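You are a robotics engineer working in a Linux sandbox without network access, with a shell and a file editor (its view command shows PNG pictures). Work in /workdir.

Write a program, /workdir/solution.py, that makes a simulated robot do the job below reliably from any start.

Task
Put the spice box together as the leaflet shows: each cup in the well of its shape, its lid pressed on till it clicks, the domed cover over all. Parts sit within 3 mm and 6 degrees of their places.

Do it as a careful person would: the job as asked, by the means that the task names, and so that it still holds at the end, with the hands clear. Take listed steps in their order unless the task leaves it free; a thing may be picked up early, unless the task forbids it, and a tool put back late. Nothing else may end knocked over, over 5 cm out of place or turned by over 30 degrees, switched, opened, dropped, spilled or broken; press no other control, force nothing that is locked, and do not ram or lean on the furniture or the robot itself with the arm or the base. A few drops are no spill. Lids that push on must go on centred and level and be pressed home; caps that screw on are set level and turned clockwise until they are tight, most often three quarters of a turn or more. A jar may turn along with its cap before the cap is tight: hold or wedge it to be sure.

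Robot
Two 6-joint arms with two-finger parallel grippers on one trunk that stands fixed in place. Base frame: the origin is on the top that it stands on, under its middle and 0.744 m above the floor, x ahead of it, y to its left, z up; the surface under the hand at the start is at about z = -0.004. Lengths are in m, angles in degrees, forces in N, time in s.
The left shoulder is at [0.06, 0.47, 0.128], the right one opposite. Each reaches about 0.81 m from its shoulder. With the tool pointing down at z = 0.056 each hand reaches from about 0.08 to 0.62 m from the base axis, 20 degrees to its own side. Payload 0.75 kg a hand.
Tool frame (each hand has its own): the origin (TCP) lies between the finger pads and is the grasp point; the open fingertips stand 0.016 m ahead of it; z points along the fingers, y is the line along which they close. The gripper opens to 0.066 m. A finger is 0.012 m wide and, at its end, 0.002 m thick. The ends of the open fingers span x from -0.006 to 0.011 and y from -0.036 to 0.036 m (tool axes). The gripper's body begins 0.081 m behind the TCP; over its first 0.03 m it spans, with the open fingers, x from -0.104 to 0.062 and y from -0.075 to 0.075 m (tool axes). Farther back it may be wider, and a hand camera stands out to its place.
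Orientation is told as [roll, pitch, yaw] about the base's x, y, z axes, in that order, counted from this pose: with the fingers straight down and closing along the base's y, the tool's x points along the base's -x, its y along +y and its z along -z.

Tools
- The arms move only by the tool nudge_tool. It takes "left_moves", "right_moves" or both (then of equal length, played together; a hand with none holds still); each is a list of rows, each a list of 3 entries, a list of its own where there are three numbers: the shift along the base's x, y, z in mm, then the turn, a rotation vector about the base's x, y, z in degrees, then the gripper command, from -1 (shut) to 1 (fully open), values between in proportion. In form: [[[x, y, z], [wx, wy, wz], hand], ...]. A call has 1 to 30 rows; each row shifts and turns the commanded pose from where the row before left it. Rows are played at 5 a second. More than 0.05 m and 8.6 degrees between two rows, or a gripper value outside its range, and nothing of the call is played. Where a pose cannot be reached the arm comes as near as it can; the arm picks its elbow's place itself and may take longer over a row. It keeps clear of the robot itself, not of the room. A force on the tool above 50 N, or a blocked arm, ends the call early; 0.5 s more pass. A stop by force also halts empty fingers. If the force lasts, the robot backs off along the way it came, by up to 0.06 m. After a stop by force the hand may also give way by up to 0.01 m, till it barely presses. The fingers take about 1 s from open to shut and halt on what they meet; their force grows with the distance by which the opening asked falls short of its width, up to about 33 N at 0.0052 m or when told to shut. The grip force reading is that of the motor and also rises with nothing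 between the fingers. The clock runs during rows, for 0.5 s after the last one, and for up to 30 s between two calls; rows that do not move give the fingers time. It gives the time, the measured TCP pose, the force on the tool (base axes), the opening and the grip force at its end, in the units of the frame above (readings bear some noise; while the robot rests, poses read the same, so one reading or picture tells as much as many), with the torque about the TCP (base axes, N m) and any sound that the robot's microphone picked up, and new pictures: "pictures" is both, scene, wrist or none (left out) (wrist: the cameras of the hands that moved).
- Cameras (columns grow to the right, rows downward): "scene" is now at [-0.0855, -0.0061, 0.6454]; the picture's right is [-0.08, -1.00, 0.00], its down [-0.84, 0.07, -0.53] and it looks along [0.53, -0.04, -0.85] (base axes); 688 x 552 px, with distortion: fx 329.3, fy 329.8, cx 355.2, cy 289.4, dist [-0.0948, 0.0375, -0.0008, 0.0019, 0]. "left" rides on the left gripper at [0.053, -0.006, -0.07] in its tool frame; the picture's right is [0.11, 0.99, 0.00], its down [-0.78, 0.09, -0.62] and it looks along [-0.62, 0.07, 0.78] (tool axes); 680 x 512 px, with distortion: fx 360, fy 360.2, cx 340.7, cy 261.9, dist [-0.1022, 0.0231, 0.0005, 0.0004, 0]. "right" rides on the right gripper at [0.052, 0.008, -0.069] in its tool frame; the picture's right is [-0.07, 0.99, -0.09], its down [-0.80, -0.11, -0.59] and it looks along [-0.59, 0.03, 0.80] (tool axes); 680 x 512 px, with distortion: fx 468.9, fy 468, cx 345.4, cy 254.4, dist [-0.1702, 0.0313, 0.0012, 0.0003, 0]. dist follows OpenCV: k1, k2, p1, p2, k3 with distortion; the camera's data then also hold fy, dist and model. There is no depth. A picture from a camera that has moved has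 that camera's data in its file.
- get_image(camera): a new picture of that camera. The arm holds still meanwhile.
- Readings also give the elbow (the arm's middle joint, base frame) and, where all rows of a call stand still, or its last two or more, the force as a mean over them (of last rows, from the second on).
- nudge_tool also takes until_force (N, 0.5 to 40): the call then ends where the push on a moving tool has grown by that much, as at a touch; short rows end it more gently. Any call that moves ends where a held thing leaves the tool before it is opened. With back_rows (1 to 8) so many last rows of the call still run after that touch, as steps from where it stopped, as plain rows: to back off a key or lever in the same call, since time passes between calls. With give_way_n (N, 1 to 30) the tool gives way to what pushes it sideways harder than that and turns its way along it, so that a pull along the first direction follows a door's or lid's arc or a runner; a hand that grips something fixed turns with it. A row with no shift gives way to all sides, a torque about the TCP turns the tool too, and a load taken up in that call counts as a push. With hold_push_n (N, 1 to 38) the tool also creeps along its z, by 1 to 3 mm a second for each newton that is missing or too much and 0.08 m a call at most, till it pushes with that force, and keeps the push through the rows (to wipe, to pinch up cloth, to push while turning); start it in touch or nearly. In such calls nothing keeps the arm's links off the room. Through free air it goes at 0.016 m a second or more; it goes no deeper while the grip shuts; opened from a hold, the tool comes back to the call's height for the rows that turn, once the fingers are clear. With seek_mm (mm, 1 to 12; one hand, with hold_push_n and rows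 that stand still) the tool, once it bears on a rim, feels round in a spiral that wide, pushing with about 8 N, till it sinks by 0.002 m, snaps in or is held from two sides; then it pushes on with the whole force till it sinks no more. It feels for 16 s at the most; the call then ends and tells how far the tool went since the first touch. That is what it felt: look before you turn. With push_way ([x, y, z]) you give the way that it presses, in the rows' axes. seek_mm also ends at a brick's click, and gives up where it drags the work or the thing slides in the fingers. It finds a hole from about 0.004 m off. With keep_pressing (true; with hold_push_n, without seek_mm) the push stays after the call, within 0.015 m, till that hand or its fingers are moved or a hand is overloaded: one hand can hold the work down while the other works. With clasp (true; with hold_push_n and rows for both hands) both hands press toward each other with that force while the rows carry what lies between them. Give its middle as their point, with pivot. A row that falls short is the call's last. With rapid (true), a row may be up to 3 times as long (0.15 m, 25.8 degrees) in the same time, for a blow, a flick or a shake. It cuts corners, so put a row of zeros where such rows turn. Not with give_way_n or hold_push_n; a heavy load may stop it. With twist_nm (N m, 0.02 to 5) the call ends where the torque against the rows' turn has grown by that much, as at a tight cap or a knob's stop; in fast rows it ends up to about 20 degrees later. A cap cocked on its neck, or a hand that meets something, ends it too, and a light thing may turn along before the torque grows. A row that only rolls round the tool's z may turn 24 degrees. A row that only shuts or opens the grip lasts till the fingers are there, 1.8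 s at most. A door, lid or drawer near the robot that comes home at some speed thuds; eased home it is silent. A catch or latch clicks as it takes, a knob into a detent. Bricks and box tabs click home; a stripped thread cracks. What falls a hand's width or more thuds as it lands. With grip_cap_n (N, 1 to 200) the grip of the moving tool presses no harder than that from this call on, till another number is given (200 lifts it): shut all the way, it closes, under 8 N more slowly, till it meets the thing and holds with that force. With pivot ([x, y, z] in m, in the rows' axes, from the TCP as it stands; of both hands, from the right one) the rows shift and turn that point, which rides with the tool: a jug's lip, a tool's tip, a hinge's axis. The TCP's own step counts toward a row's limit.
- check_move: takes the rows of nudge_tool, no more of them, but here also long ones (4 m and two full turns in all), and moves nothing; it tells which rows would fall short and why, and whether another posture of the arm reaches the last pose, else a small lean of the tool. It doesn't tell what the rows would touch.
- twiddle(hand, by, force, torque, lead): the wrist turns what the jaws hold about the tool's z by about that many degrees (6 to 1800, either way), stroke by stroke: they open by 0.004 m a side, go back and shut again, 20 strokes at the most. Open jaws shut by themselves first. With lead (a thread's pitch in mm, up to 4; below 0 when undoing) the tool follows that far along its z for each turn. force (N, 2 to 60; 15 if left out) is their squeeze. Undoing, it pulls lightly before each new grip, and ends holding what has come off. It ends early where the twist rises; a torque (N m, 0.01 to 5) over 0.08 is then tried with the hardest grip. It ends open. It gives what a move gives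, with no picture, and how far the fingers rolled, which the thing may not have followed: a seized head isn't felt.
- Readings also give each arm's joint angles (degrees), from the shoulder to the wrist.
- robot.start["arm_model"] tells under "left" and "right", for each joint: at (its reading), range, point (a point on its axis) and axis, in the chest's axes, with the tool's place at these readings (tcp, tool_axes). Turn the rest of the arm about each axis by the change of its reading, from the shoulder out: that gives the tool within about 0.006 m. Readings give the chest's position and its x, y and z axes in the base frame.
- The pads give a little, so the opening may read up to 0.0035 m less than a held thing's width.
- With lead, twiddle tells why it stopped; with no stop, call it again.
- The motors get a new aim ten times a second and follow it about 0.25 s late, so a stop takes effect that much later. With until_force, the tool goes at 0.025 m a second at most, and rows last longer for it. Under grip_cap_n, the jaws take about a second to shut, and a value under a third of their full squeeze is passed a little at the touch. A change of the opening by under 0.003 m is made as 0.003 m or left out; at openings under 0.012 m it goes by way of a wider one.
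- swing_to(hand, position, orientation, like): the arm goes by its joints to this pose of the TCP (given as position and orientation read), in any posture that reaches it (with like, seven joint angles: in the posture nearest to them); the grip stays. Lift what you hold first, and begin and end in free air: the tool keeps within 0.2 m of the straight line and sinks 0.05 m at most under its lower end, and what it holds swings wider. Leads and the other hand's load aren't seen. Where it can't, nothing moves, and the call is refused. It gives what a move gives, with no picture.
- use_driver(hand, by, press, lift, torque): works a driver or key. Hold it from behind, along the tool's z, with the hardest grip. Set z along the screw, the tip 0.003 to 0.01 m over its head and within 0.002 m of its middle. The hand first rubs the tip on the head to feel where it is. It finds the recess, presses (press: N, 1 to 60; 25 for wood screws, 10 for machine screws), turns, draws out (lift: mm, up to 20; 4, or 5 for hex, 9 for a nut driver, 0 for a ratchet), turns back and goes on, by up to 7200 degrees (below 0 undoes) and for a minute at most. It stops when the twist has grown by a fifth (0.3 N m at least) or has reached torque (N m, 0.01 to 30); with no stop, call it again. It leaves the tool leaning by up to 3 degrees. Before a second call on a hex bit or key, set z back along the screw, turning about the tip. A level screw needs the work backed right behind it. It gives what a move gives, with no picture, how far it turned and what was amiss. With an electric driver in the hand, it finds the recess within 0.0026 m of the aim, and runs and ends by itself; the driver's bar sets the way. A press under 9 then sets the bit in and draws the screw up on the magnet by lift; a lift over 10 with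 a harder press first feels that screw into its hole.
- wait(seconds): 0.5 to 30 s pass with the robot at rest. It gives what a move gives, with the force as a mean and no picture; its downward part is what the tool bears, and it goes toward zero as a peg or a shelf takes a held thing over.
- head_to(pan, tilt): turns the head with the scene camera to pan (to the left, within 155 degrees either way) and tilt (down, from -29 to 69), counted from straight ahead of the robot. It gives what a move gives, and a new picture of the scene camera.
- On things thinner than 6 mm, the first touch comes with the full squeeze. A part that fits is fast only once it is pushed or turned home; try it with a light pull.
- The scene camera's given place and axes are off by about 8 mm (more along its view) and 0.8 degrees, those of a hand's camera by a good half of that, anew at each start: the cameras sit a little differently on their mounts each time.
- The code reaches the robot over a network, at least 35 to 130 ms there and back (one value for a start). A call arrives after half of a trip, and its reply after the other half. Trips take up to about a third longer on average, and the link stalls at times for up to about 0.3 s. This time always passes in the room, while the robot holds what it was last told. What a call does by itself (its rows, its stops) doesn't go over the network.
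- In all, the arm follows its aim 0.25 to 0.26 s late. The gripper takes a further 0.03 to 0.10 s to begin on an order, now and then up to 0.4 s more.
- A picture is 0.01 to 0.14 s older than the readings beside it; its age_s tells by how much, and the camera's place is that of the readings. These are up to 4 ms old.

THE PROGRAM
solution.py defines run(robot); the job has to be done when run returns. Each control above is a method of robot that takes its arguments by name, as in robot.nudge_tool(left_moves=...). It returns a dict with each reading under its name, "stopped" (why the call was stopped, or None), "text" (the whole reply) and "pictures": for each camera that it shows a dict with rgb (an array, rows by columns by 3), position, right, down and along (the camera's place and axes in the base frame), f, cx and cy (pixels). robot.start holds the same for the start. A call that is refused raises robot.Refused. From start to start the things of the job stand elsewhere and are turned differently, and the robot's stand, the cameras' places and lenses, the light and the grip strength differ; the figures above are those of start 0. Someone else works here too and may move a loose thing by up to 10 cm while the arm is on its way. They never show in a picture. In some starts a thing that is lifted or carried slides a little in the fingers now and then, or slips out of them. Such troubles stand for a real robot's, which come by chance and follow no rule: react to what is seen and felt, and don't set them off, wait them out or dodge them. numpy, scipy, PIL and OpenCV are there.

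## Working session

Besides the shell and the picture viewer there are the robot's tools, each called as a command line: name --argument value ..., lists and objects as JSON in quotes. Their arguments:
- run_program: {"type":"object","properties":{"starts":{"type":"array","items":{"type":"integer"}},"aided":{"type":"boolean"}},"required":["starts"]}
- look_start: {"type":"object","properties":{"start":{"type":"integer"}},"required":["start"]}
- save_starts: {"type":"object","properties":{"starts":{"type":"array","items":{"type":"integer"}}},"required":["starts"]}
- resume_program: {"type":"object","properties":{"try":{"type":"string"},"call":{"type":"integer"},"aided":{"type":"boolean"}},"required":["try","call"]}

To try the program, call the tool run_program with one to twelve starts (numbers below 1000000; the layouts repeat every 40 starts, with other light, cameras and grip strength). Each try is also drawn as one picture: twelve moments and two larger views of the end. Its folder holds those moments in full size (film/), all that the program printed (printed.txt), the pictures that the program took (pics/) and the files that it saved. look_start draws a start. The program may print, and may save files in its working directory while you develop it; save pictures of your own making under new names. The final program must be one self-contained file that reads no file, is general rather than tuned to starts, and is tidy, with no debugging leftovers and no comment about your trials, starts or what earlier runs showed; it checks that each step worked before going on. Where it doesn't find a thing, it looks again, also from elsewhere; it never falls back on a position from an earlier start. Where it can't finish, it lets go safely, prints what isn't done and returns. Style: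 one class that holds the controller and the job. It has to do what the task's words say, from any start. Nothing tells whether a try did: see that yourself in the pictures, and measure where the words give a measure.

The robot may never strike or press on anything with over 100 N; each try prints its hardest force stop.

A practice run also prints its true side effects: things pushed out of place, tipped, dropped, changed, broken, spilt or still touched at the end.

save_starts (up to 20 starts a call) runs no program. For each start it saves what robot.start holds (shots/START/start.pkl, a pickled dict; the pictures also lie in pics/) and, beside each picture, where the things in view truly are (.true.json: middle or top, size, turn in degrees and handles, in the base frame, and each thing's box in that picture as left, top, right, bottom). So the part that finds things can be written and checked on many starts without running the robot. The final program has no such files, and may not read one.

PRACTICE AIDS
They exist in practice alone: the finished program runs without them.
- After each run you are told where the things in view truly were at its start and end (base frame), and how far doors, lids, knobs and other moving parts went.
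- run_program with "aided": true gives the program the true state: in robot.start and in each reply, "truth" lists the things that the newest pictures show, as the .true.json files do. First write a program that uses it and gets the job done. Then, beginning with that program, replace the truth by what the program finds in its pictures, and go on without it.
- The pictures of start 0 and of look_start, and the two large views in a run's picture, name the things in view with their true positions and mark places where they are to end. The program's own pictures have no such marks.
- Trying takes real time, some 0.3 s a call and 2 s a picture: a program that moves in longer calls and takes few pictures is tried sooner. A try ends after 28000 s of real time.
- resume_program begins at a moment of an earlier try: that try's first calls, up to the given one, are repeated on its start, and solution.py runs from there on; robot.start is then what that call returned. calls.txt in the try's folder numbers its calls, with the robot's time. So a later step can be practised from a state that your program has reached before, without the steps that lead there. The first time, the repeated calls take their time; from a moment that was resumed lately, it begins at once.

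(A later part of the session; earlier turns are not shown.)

View /tmp/m.png

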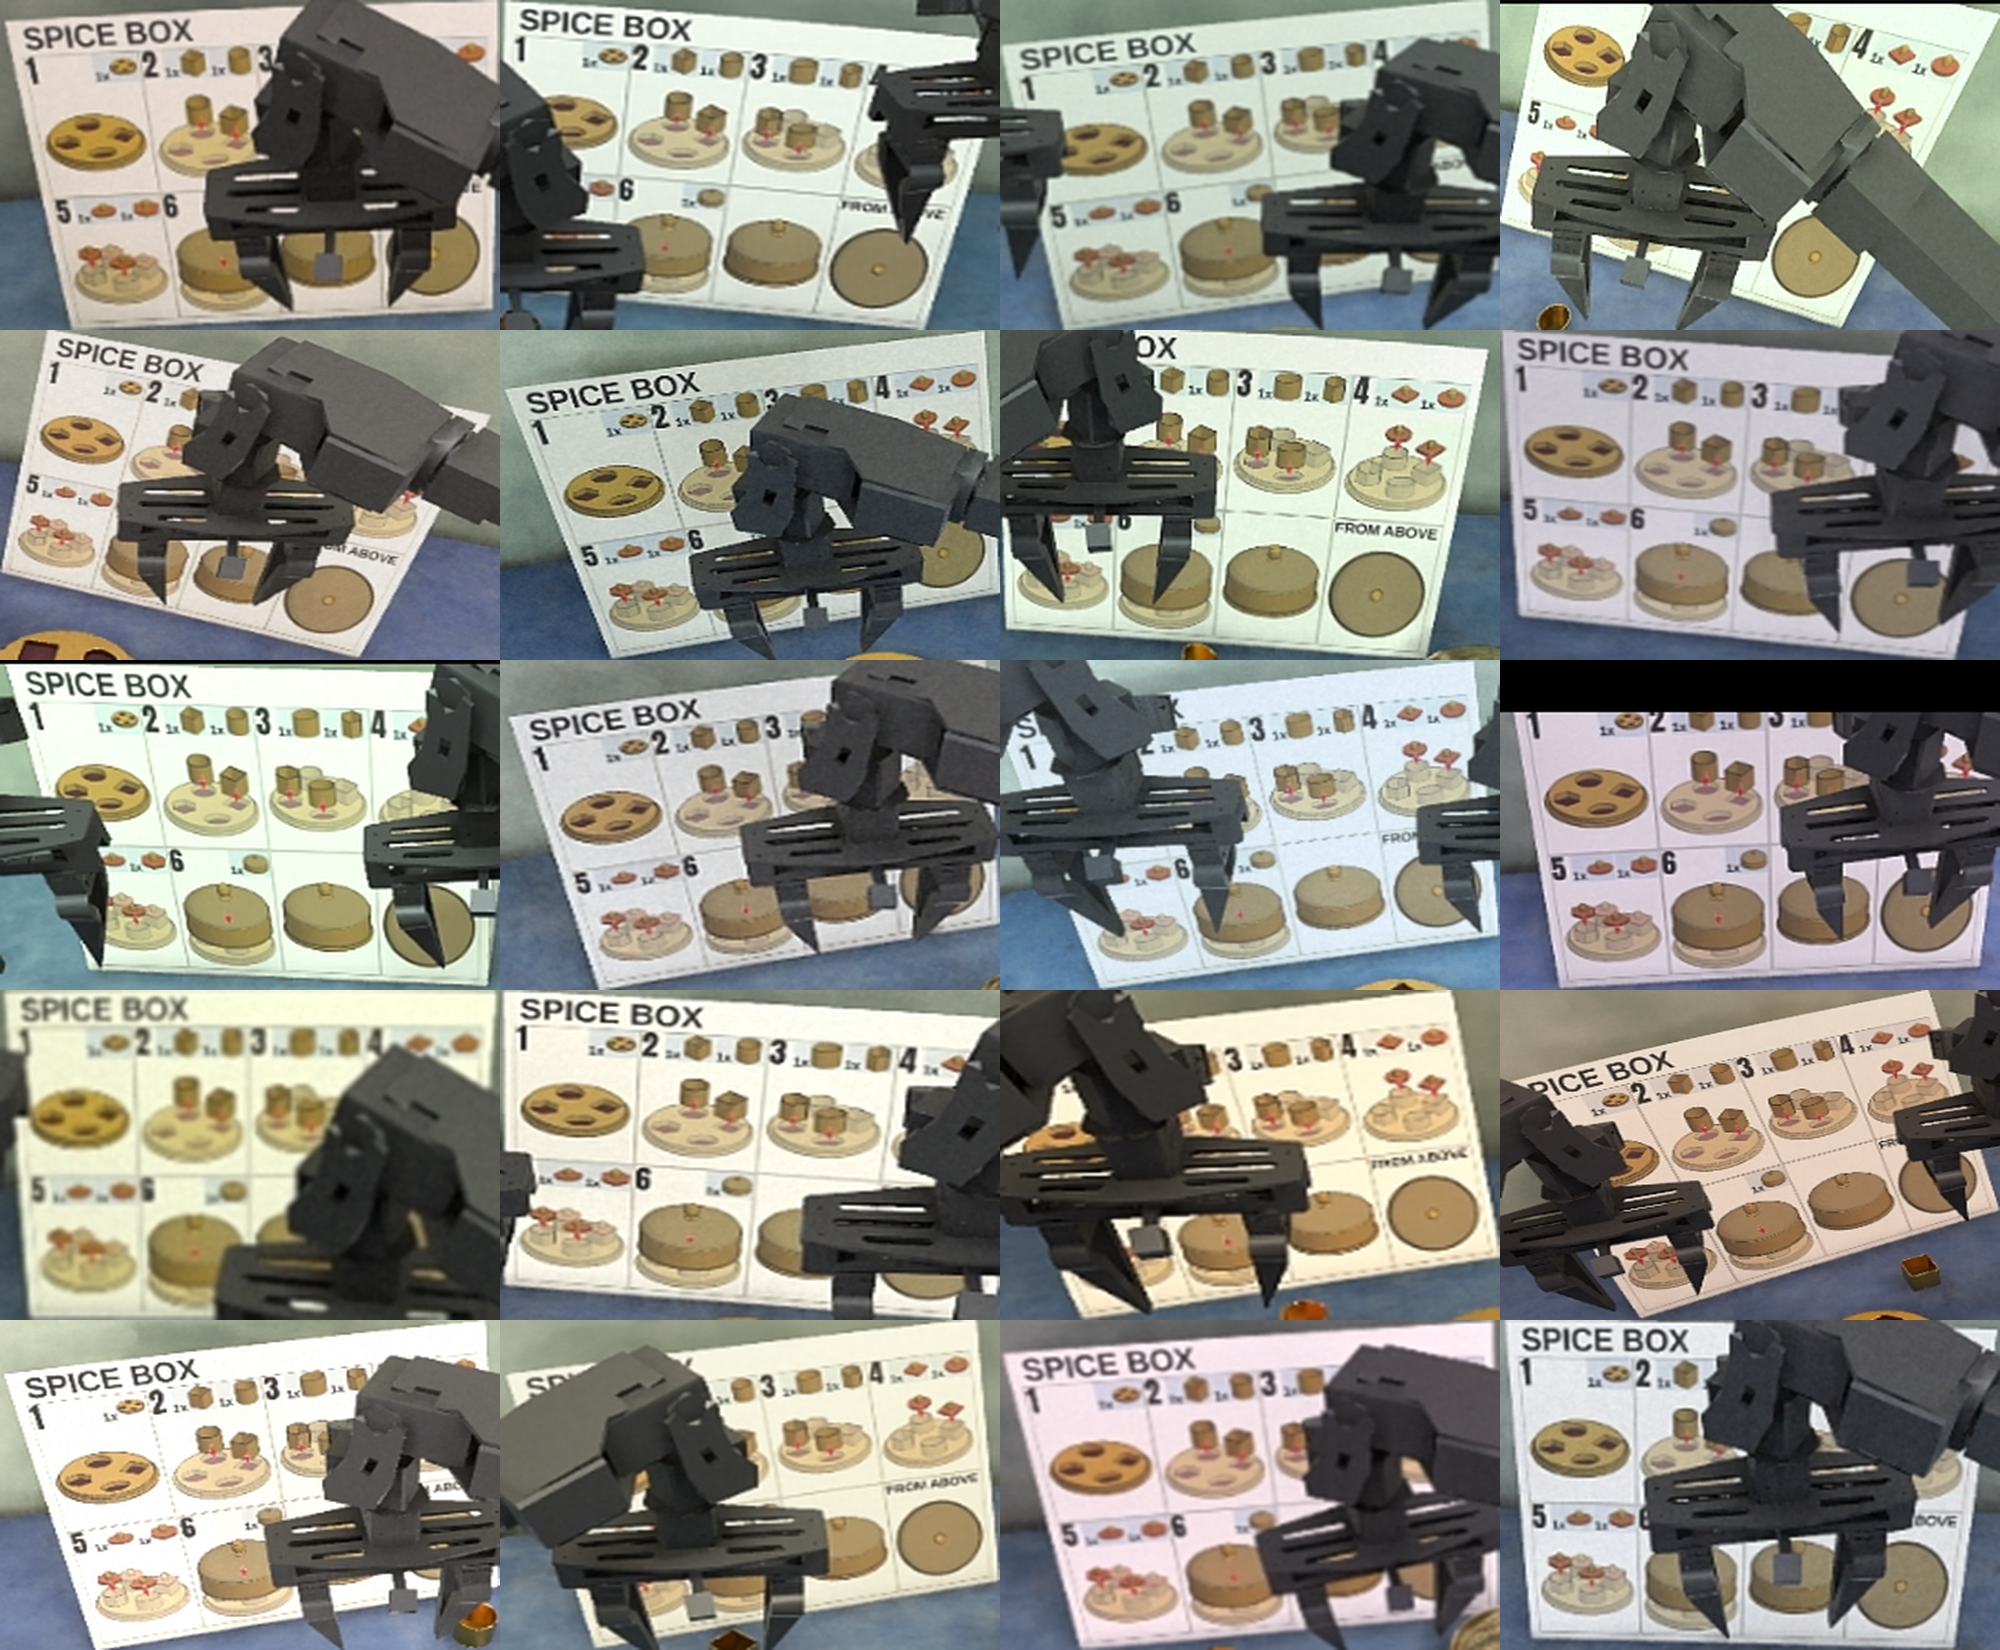

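```bash
cd /workdir; cat > dev/xlib.py <<'E'
import numpy as np, pickle
from scipy.spatial.transform import Rotation as Rot
R0=np.diag([-1.,1,-1])
def rpy(o): return Rot.from_euler('xyz',o,degrees=True).as_matrix()@R0
def rv(v): return Rot.from_rotvec(v,degrees=True).as_matrix()
class X:
    def __init__(s,robot):
        s.r=robot; s.last=robot.start; s.log=[('start',{},robot.start)]
        s.g={'left':1.,'right':1.}
    def call(s,name,tag='',**k):
        try: o=getattr(s.r,name)(**k)
        except s.r.Refused as e:
            print('REFUSED',name,e); return None
        s.log.append((name+':'+tag,k,o))
        if 'left_position' in o or 'right_position' in o: s.last={**s.last,**o}
        if o.get('stopped'): print('STOPPED',name,tag,o['stopped'])
        return o
    def pose(s,h): return np.array(s.last[h+'_position']),rpy(s.last[h+'_orientation'])
    def rel(s,h,d,w=(0,0,0),g=None,step=25.,astep=7.,still=0,tag='',**k):
        if g is not None: s.g[h]=g
        d=np.array(d,float);w=np.array(w,float)
        n=int(max(1,np.ceil(np.linalg.norm(d)/step),np.ceil(np.linalg.norm(w)/astep)))
        rows=[[list(map(float,d/n)),list(map(float,w/n)),s.g[h]]]*n+[[[0,0,0],[0,0,0],s.g[h]]]*still
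        while rows:
            o=s.call('nudge_tool',tag,**{h+'_moves':rows[:30]},**k); rows=rows[30:]
        return o
    def go(s,h,p,R,n=1,**k):
        for i in range(n):
            P,Q=s.pose(h)
            o=s.rel(h,(np.array(p)-P)*1000,Rot.from_matrix(R@Q.T).as_rotvec(degrees=True),**k)
            P,Q=s.pose(h)
            print('  go',h,np.round(p,3),'err',np.round((P-p)*1000,1),np.round(Rot.from_matrix(Q@R.T).as_rotvec(degrees=True),1),s.last[h+'_contact_force'],s.last['t'])
        return o
    def pic(s,c,tag=''):
        return s.call('get_image',tag,camera=c)
    def save(s):
        pickle.dump(s.log,open('log.pkl','wb'))
E
cat > dev/x1.py <<'E'
def run(robot):
    import os
    print(os.getcwd())
    x=X(robot)
    try:
        o=x.rel('right',[0,0,0]); print(o['text']); print(o.keys())
        o=x.rel('right',[0,0,0]); print(o['right_position'])
        x.go('left',[0.25,0.5,0.3],R0)
        x.go('right',[0.29,0.0,0.3],R0)
        x.go('right',[0.25,-0.5,0.3],R0)
        o=x.call('head_to',pan=0,tilt=60); print(o['text'])
        o=x.call('head_to',pan=5,tilt=40)
        o=x.pic('scene'); print(o['text'],o.keys())
        o=x.call('check_move',right_moves=[[[0,0,-100],[0,0,0],1],[[-100,0,-180],[0,0,0],1],[[600,0,0],[0,0,0],1]]); print(o)
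        o=x.call('check_move',right_moves=[[[0,0,-100],[0,0,0],1]]); print(o)
        h='right'
        Y=lambda a: rv([0,0,a])@R0
        x.go(h,[0.2,-0.02,0.25],Y(80))
        for z,t,off in [(0.12,0,0.07),(0.07,0,0.05),(0.04,0,0.02),(0.1,30,0)]:
            x.go(h,[0.155,-0.007-off,z],rv([0,0,90])@rv([0,t,0])@R0,2); x.pic(h,'base')
        x.go(h,[0.155,-0.057,0.06],Y(90),2)
        for ax in range(3):
            for sg in (1,-1):
                for i in range(8):
                    d=np.zeros(3); d[ax]=sg*1.5
                    o=x.rel(h,d,tag='step',pictures='wrist')
                    print('step',d,o['right_position'],o['right_orientation'],o['right_contact_force'],o['right_joint angles'])
        x.go(h,[0.25,-0.03,0.1],Y(90))
        for c in ([0.305,-0.045,0.01],[0.314,0.013,0.025]):
            c=np.array(c)
            x.go(h,c+[0,-0.03,0.05],Y(90),2); x.pic(h,'hex')
            x.go(h,c+[0,0,0.06],rv([0,0,90])@rv([0,30,0])@R0,2); x.pic(h,'hextop')
        x.go(h,[0.305,-0.075,0.04],rv([0,0,90])@rv([0,-10,0])@R0,2); x.pic(h,'hexside')
        x.go(h,[0.25,-0.05,0.15],Y(90))
        for g in (0.5,0,-0.5,-1):
            o=x.rel(h,[0,0,0],g=g,pictures='wrist',tag='grip'); print(g,o['right_grip_width'],o['right_grasp_force'])
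        x.rel(h,[0,0,0],g=1)
        x.go(h,[0.15,-0.25,0.18],Y(0),2); x.pic(h,'cover')
        x.go(h,[0.25,-0.25,0.13],Y(0),2); x.pic(h,'cover')
        x.pic('scene')
    finally:
        x.save()
E
cat dev/xlib.py dev/x1.py > solution.py
```

```text
(no output)
```

run_program --starts '[0]' --aided true

```text
start 0: the program ran to its end; ended at 93 s after 102 calls; force stops 0; side effects: none; picture: runs/002_start0/film.png
truly, at the start (base frame, m): spice box base middle [0.155, -0.007, 0.003], turned 12.0 degrees; round spice cup middle [0.219, 0.346, 0.012], turned -72.0 degrees; square spice cup middle [0.09, 0.151, 0.012], turned 101.0 degrees; hexagonal spice cup middle [0.314, 0.013, 0.012], turned 30.0 degrees; oval spice cup middle [0.294, 0.22, 0.012], turned -147.0 degrees; domed cover middle [0.272, -0.248, 0.043], turned -70.0 degrees; round copper lid middle [0.17, 0.233, 0.005], turned 120.0 degrees; square copper lid middle [0.152, -0.274, 0.005], turned 27.0 degrees; hexagonal copper lid middle [0.305, -0.045, 0.005], turned 57.0 degrees; oval copper lid middle [0.051, -0.289, 0.005], turned 82.0 degrees; leaflet middle [0.508, 0.073, 0.126], turned -91.0 degrees
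truly, at the end (base frame, m): spice box base middle [0.202, 0.036, 0.003], turned 12.0 degrees; round spice cup middle [0.219, 0.346, 0.012], turned -72.0 degrees; square spice cup middle [0.09, 0.151, 0.012], turned 101.0 degrees; hexagonal spice cup middle [0.314, 0.013, 0.012], turned 30.0 degrees; oval spice cup middle [0.294, 0.22, 0.012], turned -147.0 degrees; domed cover middle [0.272, -0.248, 0.043], turned -70.0 degrees; round copper lid middle [0.17, 0.233, 0.005], turned 120.0 degrees; square copper lid middle [0.152, -0.274, 0.005], turned 27.0 degrees; hexagonal copper lid middle [0.305, -0.045, 0.005], turned 57.0 degrees; oval copper lid middle [0.051, -0.289, 0.005], turned 82.0 degrees; leaflet middle [0.508, 0.073, 0.126], turned -91.0 degrees
 [0.0, 0.4, 90.0] [0.1, 4.8, -3.9] [77.1, 18.1, 0.0, 96.9, -0.1, 65.4, -13.0]
step [ 0.   0.  -1.5] [0.1546, -0.0595, 0.0682] [0.0, 0.1, 90.0] [0.7, 3.7, -3.0] [77.1, 18.1, 0.0, 96.9, -0.1, 65.1, -13.0]
step [ 0.   0.  -1.5] [0.1547, -0.0579, 0.0682] [-0.1, -0.3, 90.0] [1.9, 6.5, -1.1] [77.1, 18.1, 0.0, 96.9, -0.1, 64.7, -13.0]
step [ 0.   0.  -1.5] [0.155, -0.057, 0.068] [-0.2, -0.6, 90.0] [1.2, 5.6, 0.1] [77.1, 18.1, 0.0, 96.9, -0.1, 64.4, -13.0]
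step [ 0.   0.  -1.5] [0.1551, -0.0565, 0.068] [-0.2, -0.7, 90.0] [1.1, 6.9, 0.5] [77.1, 18.1, 0.0, 96.9, -0.1, 64.3, -13.0]
step [ 0.   0.  -1.5] [0.1552, -0.0567, 0.0671] [-0.2, -0.8, 90.0] [1.4, 6.0, 0.8] [77.1, 18.1, 0.0, 97.1, -0.1, 64.0, -13.0]
step [ 0.   0.  -1.5] [0.1553, -0.0562, 0.067] [-0.3, -1.0, 90.0] [1.1, 3.3, 2.2] [77.1, 18.1, 0.0, 97.1, -0.1, 63.8, -13.0]
step [ 0.   0.  -1.5] [0.1552, -0.0563, 0.0664] [-0.3, -1.0, 90.0] [0.1, 4.9, 2.0] [77.1, 18.1, 0.0, 97.3, -0.1, 63.6, -13.0]
  go right [ 0.25 -0.03  0.1 ] err [-1.9 -2.4 -2.5] [ 0.   0.2 -0.2] [-5.9, -10.7, -0.7] 67.1
  go right [ 0.305 -0.075  0.06 ] err [1.3 2.7 3.6] [ 0.4  0.1 -0.1] [0.8, 3.3, 2.1] 68.5
  go right [ 0.305 -0.075  0.06 ] err [-0.2  0.9 -0.8] [0.3 0.1 0.2] [1.0, 3.0, 2.7] 69.2
  go right [ 0.305 -0.045  0.07 ] err [ 0.9 -3.  -2.9] [-0.4 -0.   0.1] [-7.6, -16.9, -1.2] 70.9
  go right [ 0.305 -0.045  0.07 ] err [ 1.9 -0.4  0.4] [-0.2 -0.2  0. ] [-8.3, -18.8, -1.0] 71.7
  go right [ 0.314 -0.017  0.075] err [ -3.4   1.5 -10.7] [-1.4  0.6 -0.2] [7.7, 14.7, -1.2] 73.3
  go right [ 0.314 -0.017  0.075] err [-1.1  1.4 -1.1] [0.4 0.  0.3] [6.6, 13.6, -1.0] 74.2
  go right [0.314 0.013 0.085] err [  2.6 -13.2   5.6] [13.4 -0.2  0.3] [-3.1, -7.0, 0.3] 75.7
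  go right [0.314 0.013 0.085] err [  2.3 -14.6  -6.6] [12.3  0.3  0.4] [5.3, 10.2, -3.2] 76.5
  go right [ 0.305 -0.075  0.04 ] err [-2.7  0.3  6.6] [-0.1  0.  -0.6] [6.4, 9.4, -1.9] 78.1
  go right [ 0.305 -0.075  0.04 ] err [-1.7  1.2  5.8] [ 0.8 -0.4  0.1] [2.5, 5.6, 1.4] 78.8
  go right [ 0.25 -0.05  0.15] err [ 4.2 -3.  -3.7] [-0.2  0.4 -0. ] [-2.4, -7.2, -3.1] 80.6
0.5 0.05 0.0
0 0.0329 0.1
-0.5 0.0159 0.1
-1 0.0 26.0
  go right [ 0.15 -0.25  0.18] err [0.3 4.4 6.9] [-1.3 -1.1  0.4] [3.4, 4.9, 1.9] 89.2
  go right [ 0.15 -0.25  0.18] err [-3.1 -0.3  0.3] [-0.4 -0.1 -0.2] [0.4, 6.9, 2.6] 90.0
  go right [ 0.25 -0.25  0.13] err [-3.4 -4.7 -1.8] [-0.2  0.6 -0.2] [-5.7, -5.4, -2.0] 91.6
  go right [ 0.25 -0.25  0.13] err [ 1.4  0.2 -0.3] [ 0.2 -0.  -0.1] [-4.5, -6.0, -2.0] 92.4
```

```bash
cd /workdir/runs/002_start0; ls . pics | head -30; cat printed.txt | cut -c1-900
```

```text
.:
calls.txt
film
film.png
log.pkl
pics
printed.txt
solution.py

pics:
000_left.json
000_left.png
000_right.json
000_right.png
000_scene.json
000_scene.png
007_scene.json
007_scene.png
008_scene.json
008_scene.png
009_scene.json
009_scene.png
016_right.json
016_right.png
019_right.json
019_right.png
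022_right.json
022_right.png
026_right.json
026_right.png
/workdir/runs/002_start0
t: 0.8
left_position: [0.292, 0.3012, 0.3307]
left_orientation: [0.7, 0.9, 0.0]
left_contact_force: [1.9, -0.3, 1.8]
left_mean force: [1.2, -0.79, 1.2]
left_wrist_torque: [0.02, 0.12, -0.1]
left_grip_width: 0.0659
left_grasp_force: 0.0
left_joint angles: [36.1, -10.0, 0.0, 81.2, 0.0, 109.9, 36.0]
left_elbow: [0.0649, 0.4658, 0.434]
right_position: [0.2869, 0.0058, 0.204]
right_orientation: [-1.2, 0.7, 0.5]
right_contact_force: [-0.7, -2.5, -1.4]
right_mean force: [-1.14, -2.41, -0.83]
right_wrist_torque: [-0.04, -0.06, -0.04]
right_grip_width: 0.0659
right_grasp_force: 0.0
right_joint angles: [64.5, 42.9, 0.0, 28.4, 0.1, 110.2, 64.0]
right_elbow: [0.1669, -0.246, 0.3071]
right joints allow a turn about the tool's z of: [110.0, -230.0]
chest position: [-0.0001, -0.0001, 0.1279]
chest axes: [[1.0, 0.0, 0.0], [0.0, 1.0, 0.0], [0.0, 0.0, 1.0]]
head pan, tilt: [-4.7, 57.8]
dict_keys(['stopped', 'text', 't', 'left_position', 'left_orientation', 'left_contact_force', 'left_mean force', 'left_wrist_torque', 'left_grip_width', 'left_grasp_force', 'left_joint angles', 'left_elbow', 'right_position', 'right_orientation', 'right_contact_force', 'right_mean force', 'right_wrist_torque', 'right_grip_width', 'right_grasp_force', 'right_joint angles', 'right_elbow', "right joints allow a turn about the tool's z of", 'chest position', 'chest axes', 'head pan, tilt', 'truth', 'pictures'])
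[0.2869, 0.0058, 0.204]
  go left [0.25 0.5  0.3 ] err [ 0.7 -0.6  3.2] [-0.6  0.1 -0.1] [6.3, -0.6, 6.5] 3.9
  go right [0.29 0.   0.3 ] err [ -4.    4.3 -74. ] [-0.5  0.3  0.6] [-2.8, -4.1, 0.5] 4.7
  go right [ 0.25 -0.5   0.3 ] err [ 0.5 -0.3  1.1] [ 0.8  1.  -0.3] [-2.1, 1.4, -6.2] 9.6
t: 10.7
left_position: [0.25, 0.5, 0.3032]
left_orientation: [-0.6, 0.1, -0.2]
left_contact_force: [6.1, -2.5, 5.7]
left_wrist_torque: [-0.04, 0.12, 0.17]
left_grip_width: 0.0659
left_grasp_force: 0.0
left_joint angles: [-9.6, -29.3, 0.0, 103.1, 0.6, 106.5, -9.6]
left_elbow: [-0.034, 0.4541, 0.419]
right_position: [0.2504, -0.501, 0.3013]
right_orientation: [0.9, 1.0, -0.3]
right_contact_force: [0.5, 1.5, -2.7]
right_wrist_torque: [-0.11, 0.14, -0.15]
right_grip_width: 0.0659
right_grasp_force: 0.0
right_joint angles: [-10.0, -28.7, 0.0, 103.0, 0.7, 106.8, -9.6]
right_elbow: [-0.0308, -0.4539, 0.4202]
chest position: [-0.0001, -0.0001, 0.1279]
chest axes: [[1.0, 0.0, 0.0], [0.0, 1.0, 0.0], [0.0, 0.0, 1.0]]
head pan, tilt: [0.0, 59.9]
taken dict_keys(['stopped', 'text', 'taken', 'truth', 'pictures'])
{'stopped': None, 'text': "right hand would fall short: row 2, 3 (row 2: the arm would meet the robot's body; short by 0.062 m and 0.0 degrees; no clear posture reaches the last pose from here)", 'right hand would fall short': "row 2, 3 (row 2: the arm would meet the robot's body; short by 0.062 m and 0.0 degrees; no clear posture reaches the last pose from here)", 'truth': [{'name': 'spice box base', 'centre': [0.155, -0.007, 0.003], 'size': [0.156, 0.156, 0.016], 'yaw': 12.0, 'tilt': 0, 'foot_top_z': [-0.004, 0.011]}, {'name': 'round spice cup', 'centre': [0.219, 0.346, 0.012], 'size': [0.039, 0.039, 0.033], 'yaw': -72.0, 'tilt': 0, 'foot_top_z': [-0.004, 0.029]}, {'name': 'square spice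 cup', 'centre': [0.09, 0.151, 0.012], 'size': [0.033, 0.033, 0.033], 'yaw': 101.0, 'tilt': 0, 'foot_top_z': [-0.004, 0.029]}, {'name': 'hexagonal spice cup', 'centre': [0.314, 0.013, 0.012], 'size': [0.
{'stopped': None, 'text': 'every row is in reach', 'every row is in reach': '', 'truth': [{'name': 'spice box base', 'centre': [0.155, -0.007, 0.003], 'size': [0.156, 0.156, 0.016], 'yaw': 12.0, 'tilt': 0, 'foot_top_z': [-0.004, 0.011]}, {'name': 'round spice cup', 'centre': [0.219, 0.346, 0.012], 'size': [0.039, 0.039, 0.033], 'yaw': -72.0, 'tilt': 0, 'foot_top_z': [-0.004, 0.029]}, {'name': 'square spice cup', 'centre': [0.09, 0.151, 0.012], 'size': [0.033, 0.033, 0.033], 'yaw': 101.0, 'tilt': 0, 'foot_top_z': [-0.004, 0.029]}, {'name': 'hexagonal spice cup', 'centre': [0.314, 0.013, 0.012], 'size': [0.042, 0.036, 0.033], 'yaw': 30.0, 'tilt': 0, 'foot_top_z': [-0.004, 0.029]}, {'name': 'oval spice cup', 'centre': [0.294, 0.22, 0.012], 'size': [0.044, 0.031, 0.033], 'yaw': -147.0, 'tilt': 0, 'foot_top_z': [-0.004, 0.029]}, {'name': 'domed cover', 'centre': [0.272, -0.248, 0.043], 'size'
  go right [ 0.2  -0.02  0.25] err [ 2.2 -1.  -3.7] [-0.1  0.3 -0.4] [-4.4, -13.5, -6.6] 16.8
  go right [ 0.155 -0.077  0.12 ] err [ 0.   0.5 -3.3] [-0.3  0.2 -0.2] [3.1, 10.9, -1.1] 18.6
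  go right [ 0.155 -0.077  0.12 ] err [-1.  -1.4 -2.2] [-0.3  0.1 -0. ] [1.4, 6.8, -2.9] 19.3
  go right [ 0.155 -0.057  0.07 ] err [0.4 0.6 9.7] [ 1.4 -0.3  0.6] [0.7, 0.0, 2.3] 20.6
  go right [ 0.155 -0.057  0.07 ] err [-0.1  0.   1. ] [ 0.3 -0.1  0.1] [0.8, -0.1, 3.2] 21.3
  go right [ 0.155 -0.027  0.04 ] err [-0.6 -4.4 -3.6] [-0.9  0.1  0.1] [-2.0, -10.7, 0.3] 22.4
  go right [ 0.155 -0.027  0.04 ] err [0.5 1.3 0. ] [-0.1 -0.1  0.1] [-1.5, -9.9, 0.0] 23.2
  go right [ 0.155 -0.007  0.1  ] err [ 0.2  2.7 -1.2] [ 0.6 -0.1 -0.4] [-2.9, -18.5, -1.5] 24.8
  go right [ 0.155 -0.007  0.1  ] err [ 0.   2.1 -0.3] [ 0.1  0.1 -0.3] [1.3, 7.0, 2.5] 25.6
  go right [ 0.155 -0.057  0.06 ] err [-1.8 -1.5 -3.7] [-1.4 -0.1  0.5] [1.4, 11.3, -2.8] 27.2
  go right [ 0.155 -0.057  0.06 ] err [-0.5  0.4 -0.4] [ 0.2 -0.2  0.1] [2.0, 11.4, -1.5] 28.0
step [1.5 0.  0. ] [0.1552, -0.0576, 0.0599] [-0.2, -0.2, 90.0] [0.4, 6.9, -3.2] [77.0, 18.9, 0.0, 97.4, -0.1, 63.5, -13.0]
step [1.5 0.  0. ] [0.1566, -0.0579, 0.0599] [-0.1, -0.2, 90.0] [0.8, 7.3, -3.6] [76.9, 18.9, 0.0, 97.4, -0.1, 63.5, -13.1]
step [1.5 0.  0. ] [0.1573, -0.0578, 0.0599] [-0.1, -0.2, 90.0] [0.0, 7.5, -1.7] [76.8, 18.9, 0.0, 97.3, -0.1, 63.5, -13.2]
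step [1.5 0.  0. ] [0.1588, -0.0584, 0.0599] [-0.1, -0.2, 90.0] [-1.1, 2.1, -3.7] [76.5, 18.9, 0.0, 97.3, -0.1, 63.6, -13.5]
step [1.5 0.  0. ] [0.1603, -0.0588, 0.0601] [-0.1, -0.2, 90.0] [-0.4, 2.7, -2.4] [76.3, 18.9, 0.0, 97.3, -0.1, 63.6, -13.7]
step [1.5 0.  0. ] [0.1611, -0.0591, 0.0599] [-0.1, -0.2, 90.0] [-0.7, 3.9, -3.3] [76.2, 18.9, 0.0, 97.3, -0.1, 63.6, -13.8]
step [1.5 0.  0. ] [0.1627, -0.0596, 0.0599] [-0.1, -0.1, 90.0] [-0.9, 0.5, -2.1] [76.0, 18.9, 0.0, 97.3, -0.1, 63.6, -14.0]
step [1.5 0.  0. ] [0.1648, -0.0601, 0.0598] [-0.1, -0.1, 90.0] [-0.8, -0.5, -2.2] [75.7, 18.9, 0.0, 97.3, -0.1, 63.6, -14.3]
step [-1.5  0.   0. ] [0.1648, -0.0601, 0.0598] [-0.1, -0.1, 90.0] [0.4, -0.3, -2.7] [75.7, 18.9, 0.0, 97.3, -0.1, 63.6, -14.3]
step [-1.5  0.   0. ] [0.1648, -0.0601, 0.0597] [-0.1, -0.1, 90.0] [-0.2, 1.4, -1.6] [75.7, 18.9, 0.0, 97.3, -0.1, 63.6, -14.3]
step [-1.5  0.   0. ] [0.1646, -0.0599, 0.0597] [-0.1, -0.2, 90.0] [1.5, 2.5, -1.9] [75.7, 18.9, 0.0, 97.3, -0.1, 63.6, -14.3]
step [-1.5  0.   0. ] [0.1633, -0.0592, 0.06] [-0.1, -0.2, 90.0] [1.6, 4.4, -1.6] [75.9, 18.9, 0.0, 97.3, -0.1, 63.6, -14.1]
step [-1.5  0.   0. ] [0.1622, -0.0591, 0.0598] [-0.1, -0.3, 90.0] [3.8, 7.0, -1.0] [76.1, 18.9, 0.0, 97.3, -0.1, 63.5, -14.0]
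step [-1.5  0.   0. ] [0.1605, -0.0584, 0.06] [-0.1, -0.3, 90.0] [2.2, 6.9, -0.4] [76.3, 18.9, 0.0, 97.4, -0.1, 63.5, -13.7]
step [-1.5  0.   0. ] [0.1594, -0.0582, 0.0598] [-0.1, -0.3, 90.0] [4.0, 10.2, -2.3] [76.4, 18.9, 0.0, 97.4, -0.1, 63.4, -13.6]
step [-1.5  0.   0. ] [0.1582, -0.058, 0.0598] [-0.1, -0.3, 90.0] [3.8, 9.6, -2.4] [76.6, 18.9, 0.0, 97.4, -0.1, 63.4, -13.4]
step [0.  1.5 0. ] [0.1577, -0.058, 0.0597] [-0.1, -0.2, 90.0] [1.8, 3.9, -3.6] [76.7, 18.9, 0.0, 97.4, -0.1, 63.5, -13.3]
step [0.  1.5 0. ] [0.1566, -0.0585, 0.0599] [-0.1, -0.1, 90.0] [-0.4, -2.9, -2.8] [76.8, 18.9, 0.0, 97.4, -0.1, 63.6, -13.2]
step [0.  1.5 0. ] [0.1566, -0.0567, 0.0616] [-0.1, -0.3, 90.0] [-0.4, -5.0, -2.1] [76.9, 18.9, 0.0, 97.0, -0.1, 63.8, -13.2]
step [0.  1.5 0. ] [0.1566, -0.0552, 0.0628] [-0.2, -0.5, 90.0] [0.1, -7.8, -1.3] [76.9, 18.9, 0.0, 96.7, -0.1, 63.8, -13.1]
step [0.  1.5 0. ] [0.1571, -0.0531, 0.0649] [-0.2, -0.8, 90.0] [-1.0, -10.2, 0.9] [76.9, 18.9, 0.0, 96.3, -0.1, 64.0, -13.1]
step [0.  1.5 0. ] [0.1563, -0.0515, 0.0647] [-0.2, -0.8, 90.0] [-1.3, -10.2, 0.1] [77.1, 19.2, 0.0, 95.9, -0.1, 64.0, -13.0]
step [0.  1.5 0. ] [0.1565, -0.0505, 0.0643] [-0.3, -0.9, 90.0] [-1.4, -10.1, -0.3] [77.1, 19.4, 0.0, 95.7, -0.1, 64.1, -13.0]
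step [0.  1.5 0. ] [0.1567, -0.0486, 0.0651] [-0.3, -0.9, 90.0] [-0.7, -10.2, 0.5] [77.1, 19.7, 0.0, 95.1, -0.1, 64.4, -13.0]
step [ 0.  -1.5  0. ] [0.1567, -0.0485, 0.0651] [-0.3, -0.9, 90.0] [-0.9, -4.9, 0.3] [77.1, 19.7, 0.0, 95.1, -0.1, 64.4, -13.0]
step [ 0.  -1.5  0. ] [0.1568, -0.0481, 0.0649] [-0.3, -1.0, 90.0] [1.9, 5.0, 2.5] [77.1, 19.7, 0.0, 95.1, -0.1, 64.2, -13.0]
step [ 0.  -1.5  0. ] [0.1568, -0.0489, 0.064] [-0.3, -0.9, 90.0] [1.8, 6.4, 1.3] [77.1, 19.7, 0.0, 95.3, -0.1, 64.1, -13.0]
step [ 0.  -1.5  0. ] [0.1563, -0.0514, 0.0615] [-0.2, -0.5, 90.0] [3.0, 9.4, -0.3] [77.1, 19.7, 0.0, 95.9, -0.1, 64.0, -13.0]
step [ 0.  -1.5  0. ] [0.156, -0.053, 0.0598] [-0.1, -0.3, 90.0] [2.3, 10.5, -1.2] [77.1, 19.7, 0.0, 96.2, -0.1, 63.9, -13.0]
step [ 0.  -1.5  0. ] [0.1557, -0.0545, 0.0596] [-0.1, -0.2, 90.0] [3.1, 10.8, -1.7] [77.1, 19.5, 0.0, 96.6, -0.1, 63.8, -13.0]
step [ 0.  -1.5  0. ] [0.1553, -0.0559, 0.0599] [-0.1, -0.2, 90.0] [1.9, 10.6, -1.2] [77.1, 19.2, 0.0, 97.0, -0.1, 63.7, -13.0]
step [ 0.  -1.5  0. ] [0.1549, -0.0572, 0.0595] [-0.1, -0.2, 90.0] [1.0, 11.1, -1.5] [77.1, 19.0, 0.0, 97.4, -0.1, 63.4, -13.0]
step [0.  0.  1.5] [0.1551, -0.0577, 0.0602] [-0.1, -0.3, 90.0] [1.9, 8.6, -2.6] [77.1, 18.8, 0.0, 97.4, -0.1, 63.5, -13.0]
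step [0.  0.  1.5] [0.1549, -0.0582, 0.0617] [-0.1, -0.2, 90.0] [2.8, 8.1, -3.0] [77.1, 18.7, 0.0, 97.4, -0.1, 63.8, -13.0]
step [0.  0.  1.5] [0.1548, -0.0592, 0.0617] [-0.1, 0.0, 90.0] [0.9, 6.1, -3.5] [77.1, 18.6, 0.0, 97.4, -0.1, 64.0, -13.0]
step [0.  0.  1.5] [0.1545, -0.0597, 0.062] [0.0, 0.2, 90.0] [-0.3, 3.8, -4.4] [77.1, 18.6, 0.0, 97.4, -0.1, 64.2, -13.0]
step [0.  0.  1.5] [0.1543, -0.0602, 0.0641] [0.0, 0.2, 90.0] [0.7, 3.2, -5.0] [77.1, 18.3, 0.0, 97.4, -0.1, 64.5, -13.0]
step [0.  0.  1.5] [0.154, -0.061, 0.0642] [0.0, 0.4, 90.0] [0.3, 0.8, -5.8] [77.1, 18.3, 0.0, 97.4, -0.1, 64.7, -13.0]
step [0.  0.  1.5] [0.1543, -0.0607, 0.0667] [0.0, 0.4, 90.0] [0.6, 0.7, -6.2] [77.1, 18.2, 0.0, 97.1, -0.1, 65.2, -13.0]
step [0.  0.  1.5] [0.1543, -0.0605, 0.0678] [0.0, 0.4, 90.0] [-1.1, 0.4, -6.5] [77.1, 18.2, 0.0, 96.9, -0.1, 65.4, -13.0]
step [ 0.   0.  -1.5] [0.1543, -0.0604, 0.0682] [0.0, 0.4, 90.0] [0.1, 4.8, -3.9] [77.1, 18.1, 0.0, 96.9, -0.1, 65.4, -13.0]
step [ 0.   0.  -1.5] [0.1546, -0.0595, 0.0682] [0.0, 0.1, 90.0] [0.7, 3.7, -3.0] [77.1, 18.1, 0.0, 96.9, -0.1, 65.1, -13.0]
step [ 0.   0.  -1.5] [0.1547, -0.0579, 0.0682] [-0.1, -0.3, 90.0] [1.9, 6.5, -1.1] [77.1, 18.1, 0.0, 96.9, -0.1, 64.7, -13.0]
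step [ 0.   0.  -1.5] [0.155, -0.057, 0.068] [-0.2, -0.6, 90.0] [1.2, 5.6, 0.1] [77.1, 18.1, 0.0, 96.9, -0.1, 64.4, -13.0]
step [ 0.   0.  -1.5] [0.1551, -0.0565, 0.068] [-0.2, -0.7, 90.0] [1.1, 6.9, 0.5] [77.1, 18.1, 0.0, 96.9, -0.1, 64.3, -13.0]
step [ 0.   0.  -1.5] [0.1552, -0.0567, 0.0671] [-0.2, -0.8, 90.0] [1.4, 6.0, 0.8] [77.1, 18.1, 0.0, 97.1, -0.1, 64.0, -13.0]
step [ 0.   0.  -1.5] [0.1553, -0.0562, 0.067] [-0.3, -1.0, 90.0] [1.1, 3.3, 2.2] [77.1, 18.1, 0.0, 97.1, -0.1, 63.8, -13.0]
step [ 0.   0.  -1.5] [0.1552, -0.0563, 0.0664] [-0.3, -1.0, 90.0] [0.1, 4.9, 2.0] [77.1, 18.1, 0.0, 97.3, -0.1, 63.6, -13.0]
  go right [ 0.25 -0.03  0.1 ] err [-1.9 -2.4 -2.5] [ 0.   0.2 -0.2] [-5.9, -10.7, -0.7] 67.1
  go right [ 0.305 -0.075  0.06 ] err [1.3 2.7 3.6] [ 0.4  0.1 -0.1] [0.8, 3.3, 2.1] 68.5
  go right [ 0.305 -0.075  0.06 ] err [-0.2  0.9 -0.8] [0.3 0.1 0.2] [1.0, 3.0, 2.7] 69.2
  go right [ 0.305 -0.045  0.07 ] err [ 0.9 -3.  -2.9] [-0.4 -0.   0.1] [-7.6, -16.9, -1.2] 70.9
  go right [ 0.305 -0.045  0.07 ] err [ 1.9 -0.4  0.4] [-0.2 -0.2  0. ] [-8.3, -18.8, -1.0] 71.7
  go right [ 0.314 -0.017  0.075] err [ -3.4   1.5 -10.7] [-1.4  0.6 -0.2] [7.7, 14.7, -1.2] 73.3
  go right [ 0.314 -0.017  0.075] err [-1.1  1.4 -1.1] [0.4 0.  0.3] [6.6, 13.6, -1.0] 74.2
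  go right [0.314 0.013 0.085] err [  2.6 -13.2   5.6] [13.4 -0.2  0.3] [-3.1, -7.0, 0.3] 75.7
  go right [0.314 0.013 0.085] err [  2.3 -14.6  -6.6] [12.3  0.3  0.4] [5.3, 10.2, -3.2] 76.5
  go right [ 0.305 -0.075  0.04 ] err [-2.7  0.3  6.6] [-0.1  0.  -0.6] [6.4, 9.4, -1.9] 78.1
  go right [ 0.305 -0.075  0.04 ] err [-1.7  1.2  5.8] [ 0.8 -0.4  0.1] [2.5, 5.6, 1.4] 78.8
  go right [ 0.25 -0.05  0.15] err [ 4.2 -3.  -3.7] [-0.2  0.4 -0. ] [-2.4, -7.2, -3.1] 80.6
0.5 0.05 0.0
0 0.0329 0.1
-0.5 0.0159 0.1
-1 0.0 26.0
  go right [ 0.15 -0.25  0.18] err [0.3 4.4 6.9] [-1.3 -1.1  0.4] [3.4, 4.9, 1.9] 89.2
  go right [ 0.15 -0.25  0.18] err [-3.1 -0.3  0.3] [-0.4 -0.1 -0.2] [0.4, 6.9, 2.6] 90.0
  go right [ 0.25 -0.25  0.13] err [-3.4 -4.7 -1.8] [-0.2  0.6 -0.2] [-5.7, -5.4, -2.0] 91.6
  go right [ 0.25 -0.25  0.13] err [ 1.4  0.2 -0.3] [ 0.2 -0.  -0.1] [-4.5, -6.0, -2.0] 92.4
```

View /workdir/runs/002_start0/film.png

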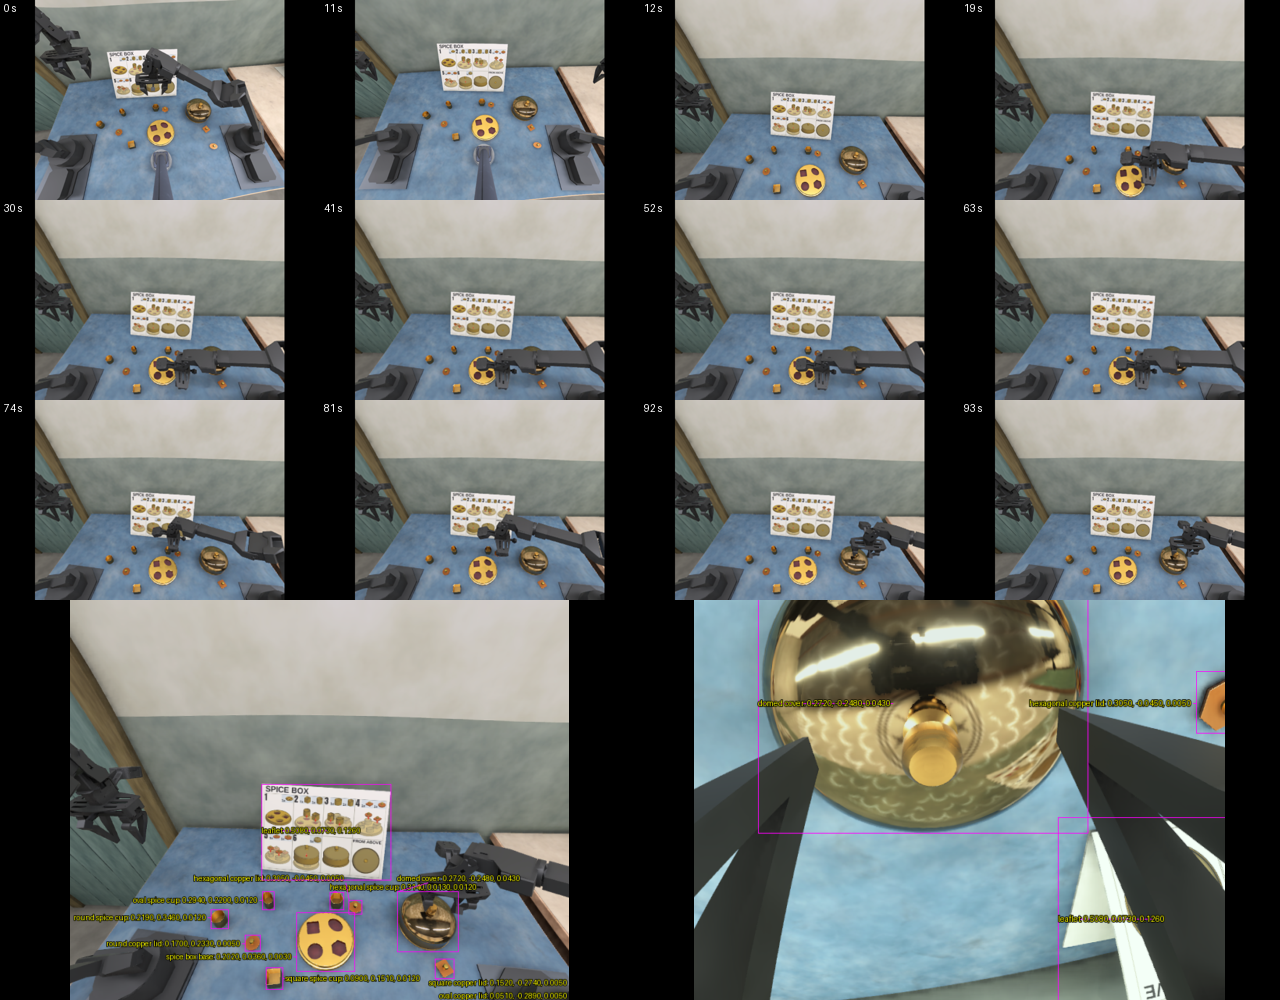

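```bash
cd /workdir; cat > dev/mont.py <<'E'
import sys
from PIL import Image, ImageDraw
def mont(files,cols=3,out='/tmp/m.png',scale=1,rot=False):
    ims=[Image.open(f).convert('RGB') if isinstance(f,str) else Image.fromarray(f) for f in files]
    w=int(max(i.size[0] for i in ims)*scale);h=int(max(i.size[1] for i in ims)*scale)
    W=Image.new('RGB',(w*cols,h*((len(ims)+cols-1)//cols)))
    for k,i in enumerate(ims):
        i=i.resize((int(i.size[0]*scale),int(i.size[1]*scale)),Image.LANCZOS)
        if rot: i=i.rotate(180)
        if isinstance(files[k],str): ImageDraw.Draw(i).text((3,3),'/'.join(files[k].split('/')[-3:]),fill=(255,255,0))
        W.paste(i,(w*(k%cols),h*(k//cols)))
    W.save(out)
if __name__=='__main__':
    mont(sys.argv[3:],int(sys.argv[1]),scale=float(sys.argv[2]))
E
python3 -c "
import pickle
L=pickle.load(open('runs/002_start0/log.pkl','rb'))
p=None
for i,(n,k,o) in enumerate(L):
    b=[t['centre'] for t in o.get('truth',[]) if 'base' in t['name']]
    if b and b!=p: print(i,n,o.get('t'),b); p=b
print([(i,n) for i,(n,k,o) in enumerate(L) if o['pictures'] and 'step' not in n])
"; cd runs/002_start0/pics; python3 /workdir/dev/mont.py 3 1 016_right.png 019_right.png 022_right.png 026_right.png $(ls *right.png | tail -11 | head -5)
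```

```text
0 start 0.0 [[0.155, -0.007, 0.003]]
16 nudge_tool: 21.3 [[0.172, 0.009, 0.003]]
17 get_image:base None [[0.188, 0.024, 0.003]]
18 nudge_tool: 22.4 [[0.202, 0.036, 0.003]]
[(0, 'start'), (6, 'head_to:'), (7, 'head_to:'), (8, 'get_image:'), (14, 'get_image:base'), (17, 'get_image:base'), (20, 'get_image:base'), (23, 'get_image:base'), (77, 'get_image:hex'), (80, 'get_image:hextop'), (83, 'get_image:hex'), (86, 'get_image:hextop'), (89, 'get_image:hexside'), (91, 'nudge_tool:grip'), (92, 'nudge_tool:grip'), (93, 'nudge_tool:grip'), (94, 'nudge_tool:grip'), (98, 'get_image:cover'), (101, 'get_image:cover'), (102, 'get_image:')]
```

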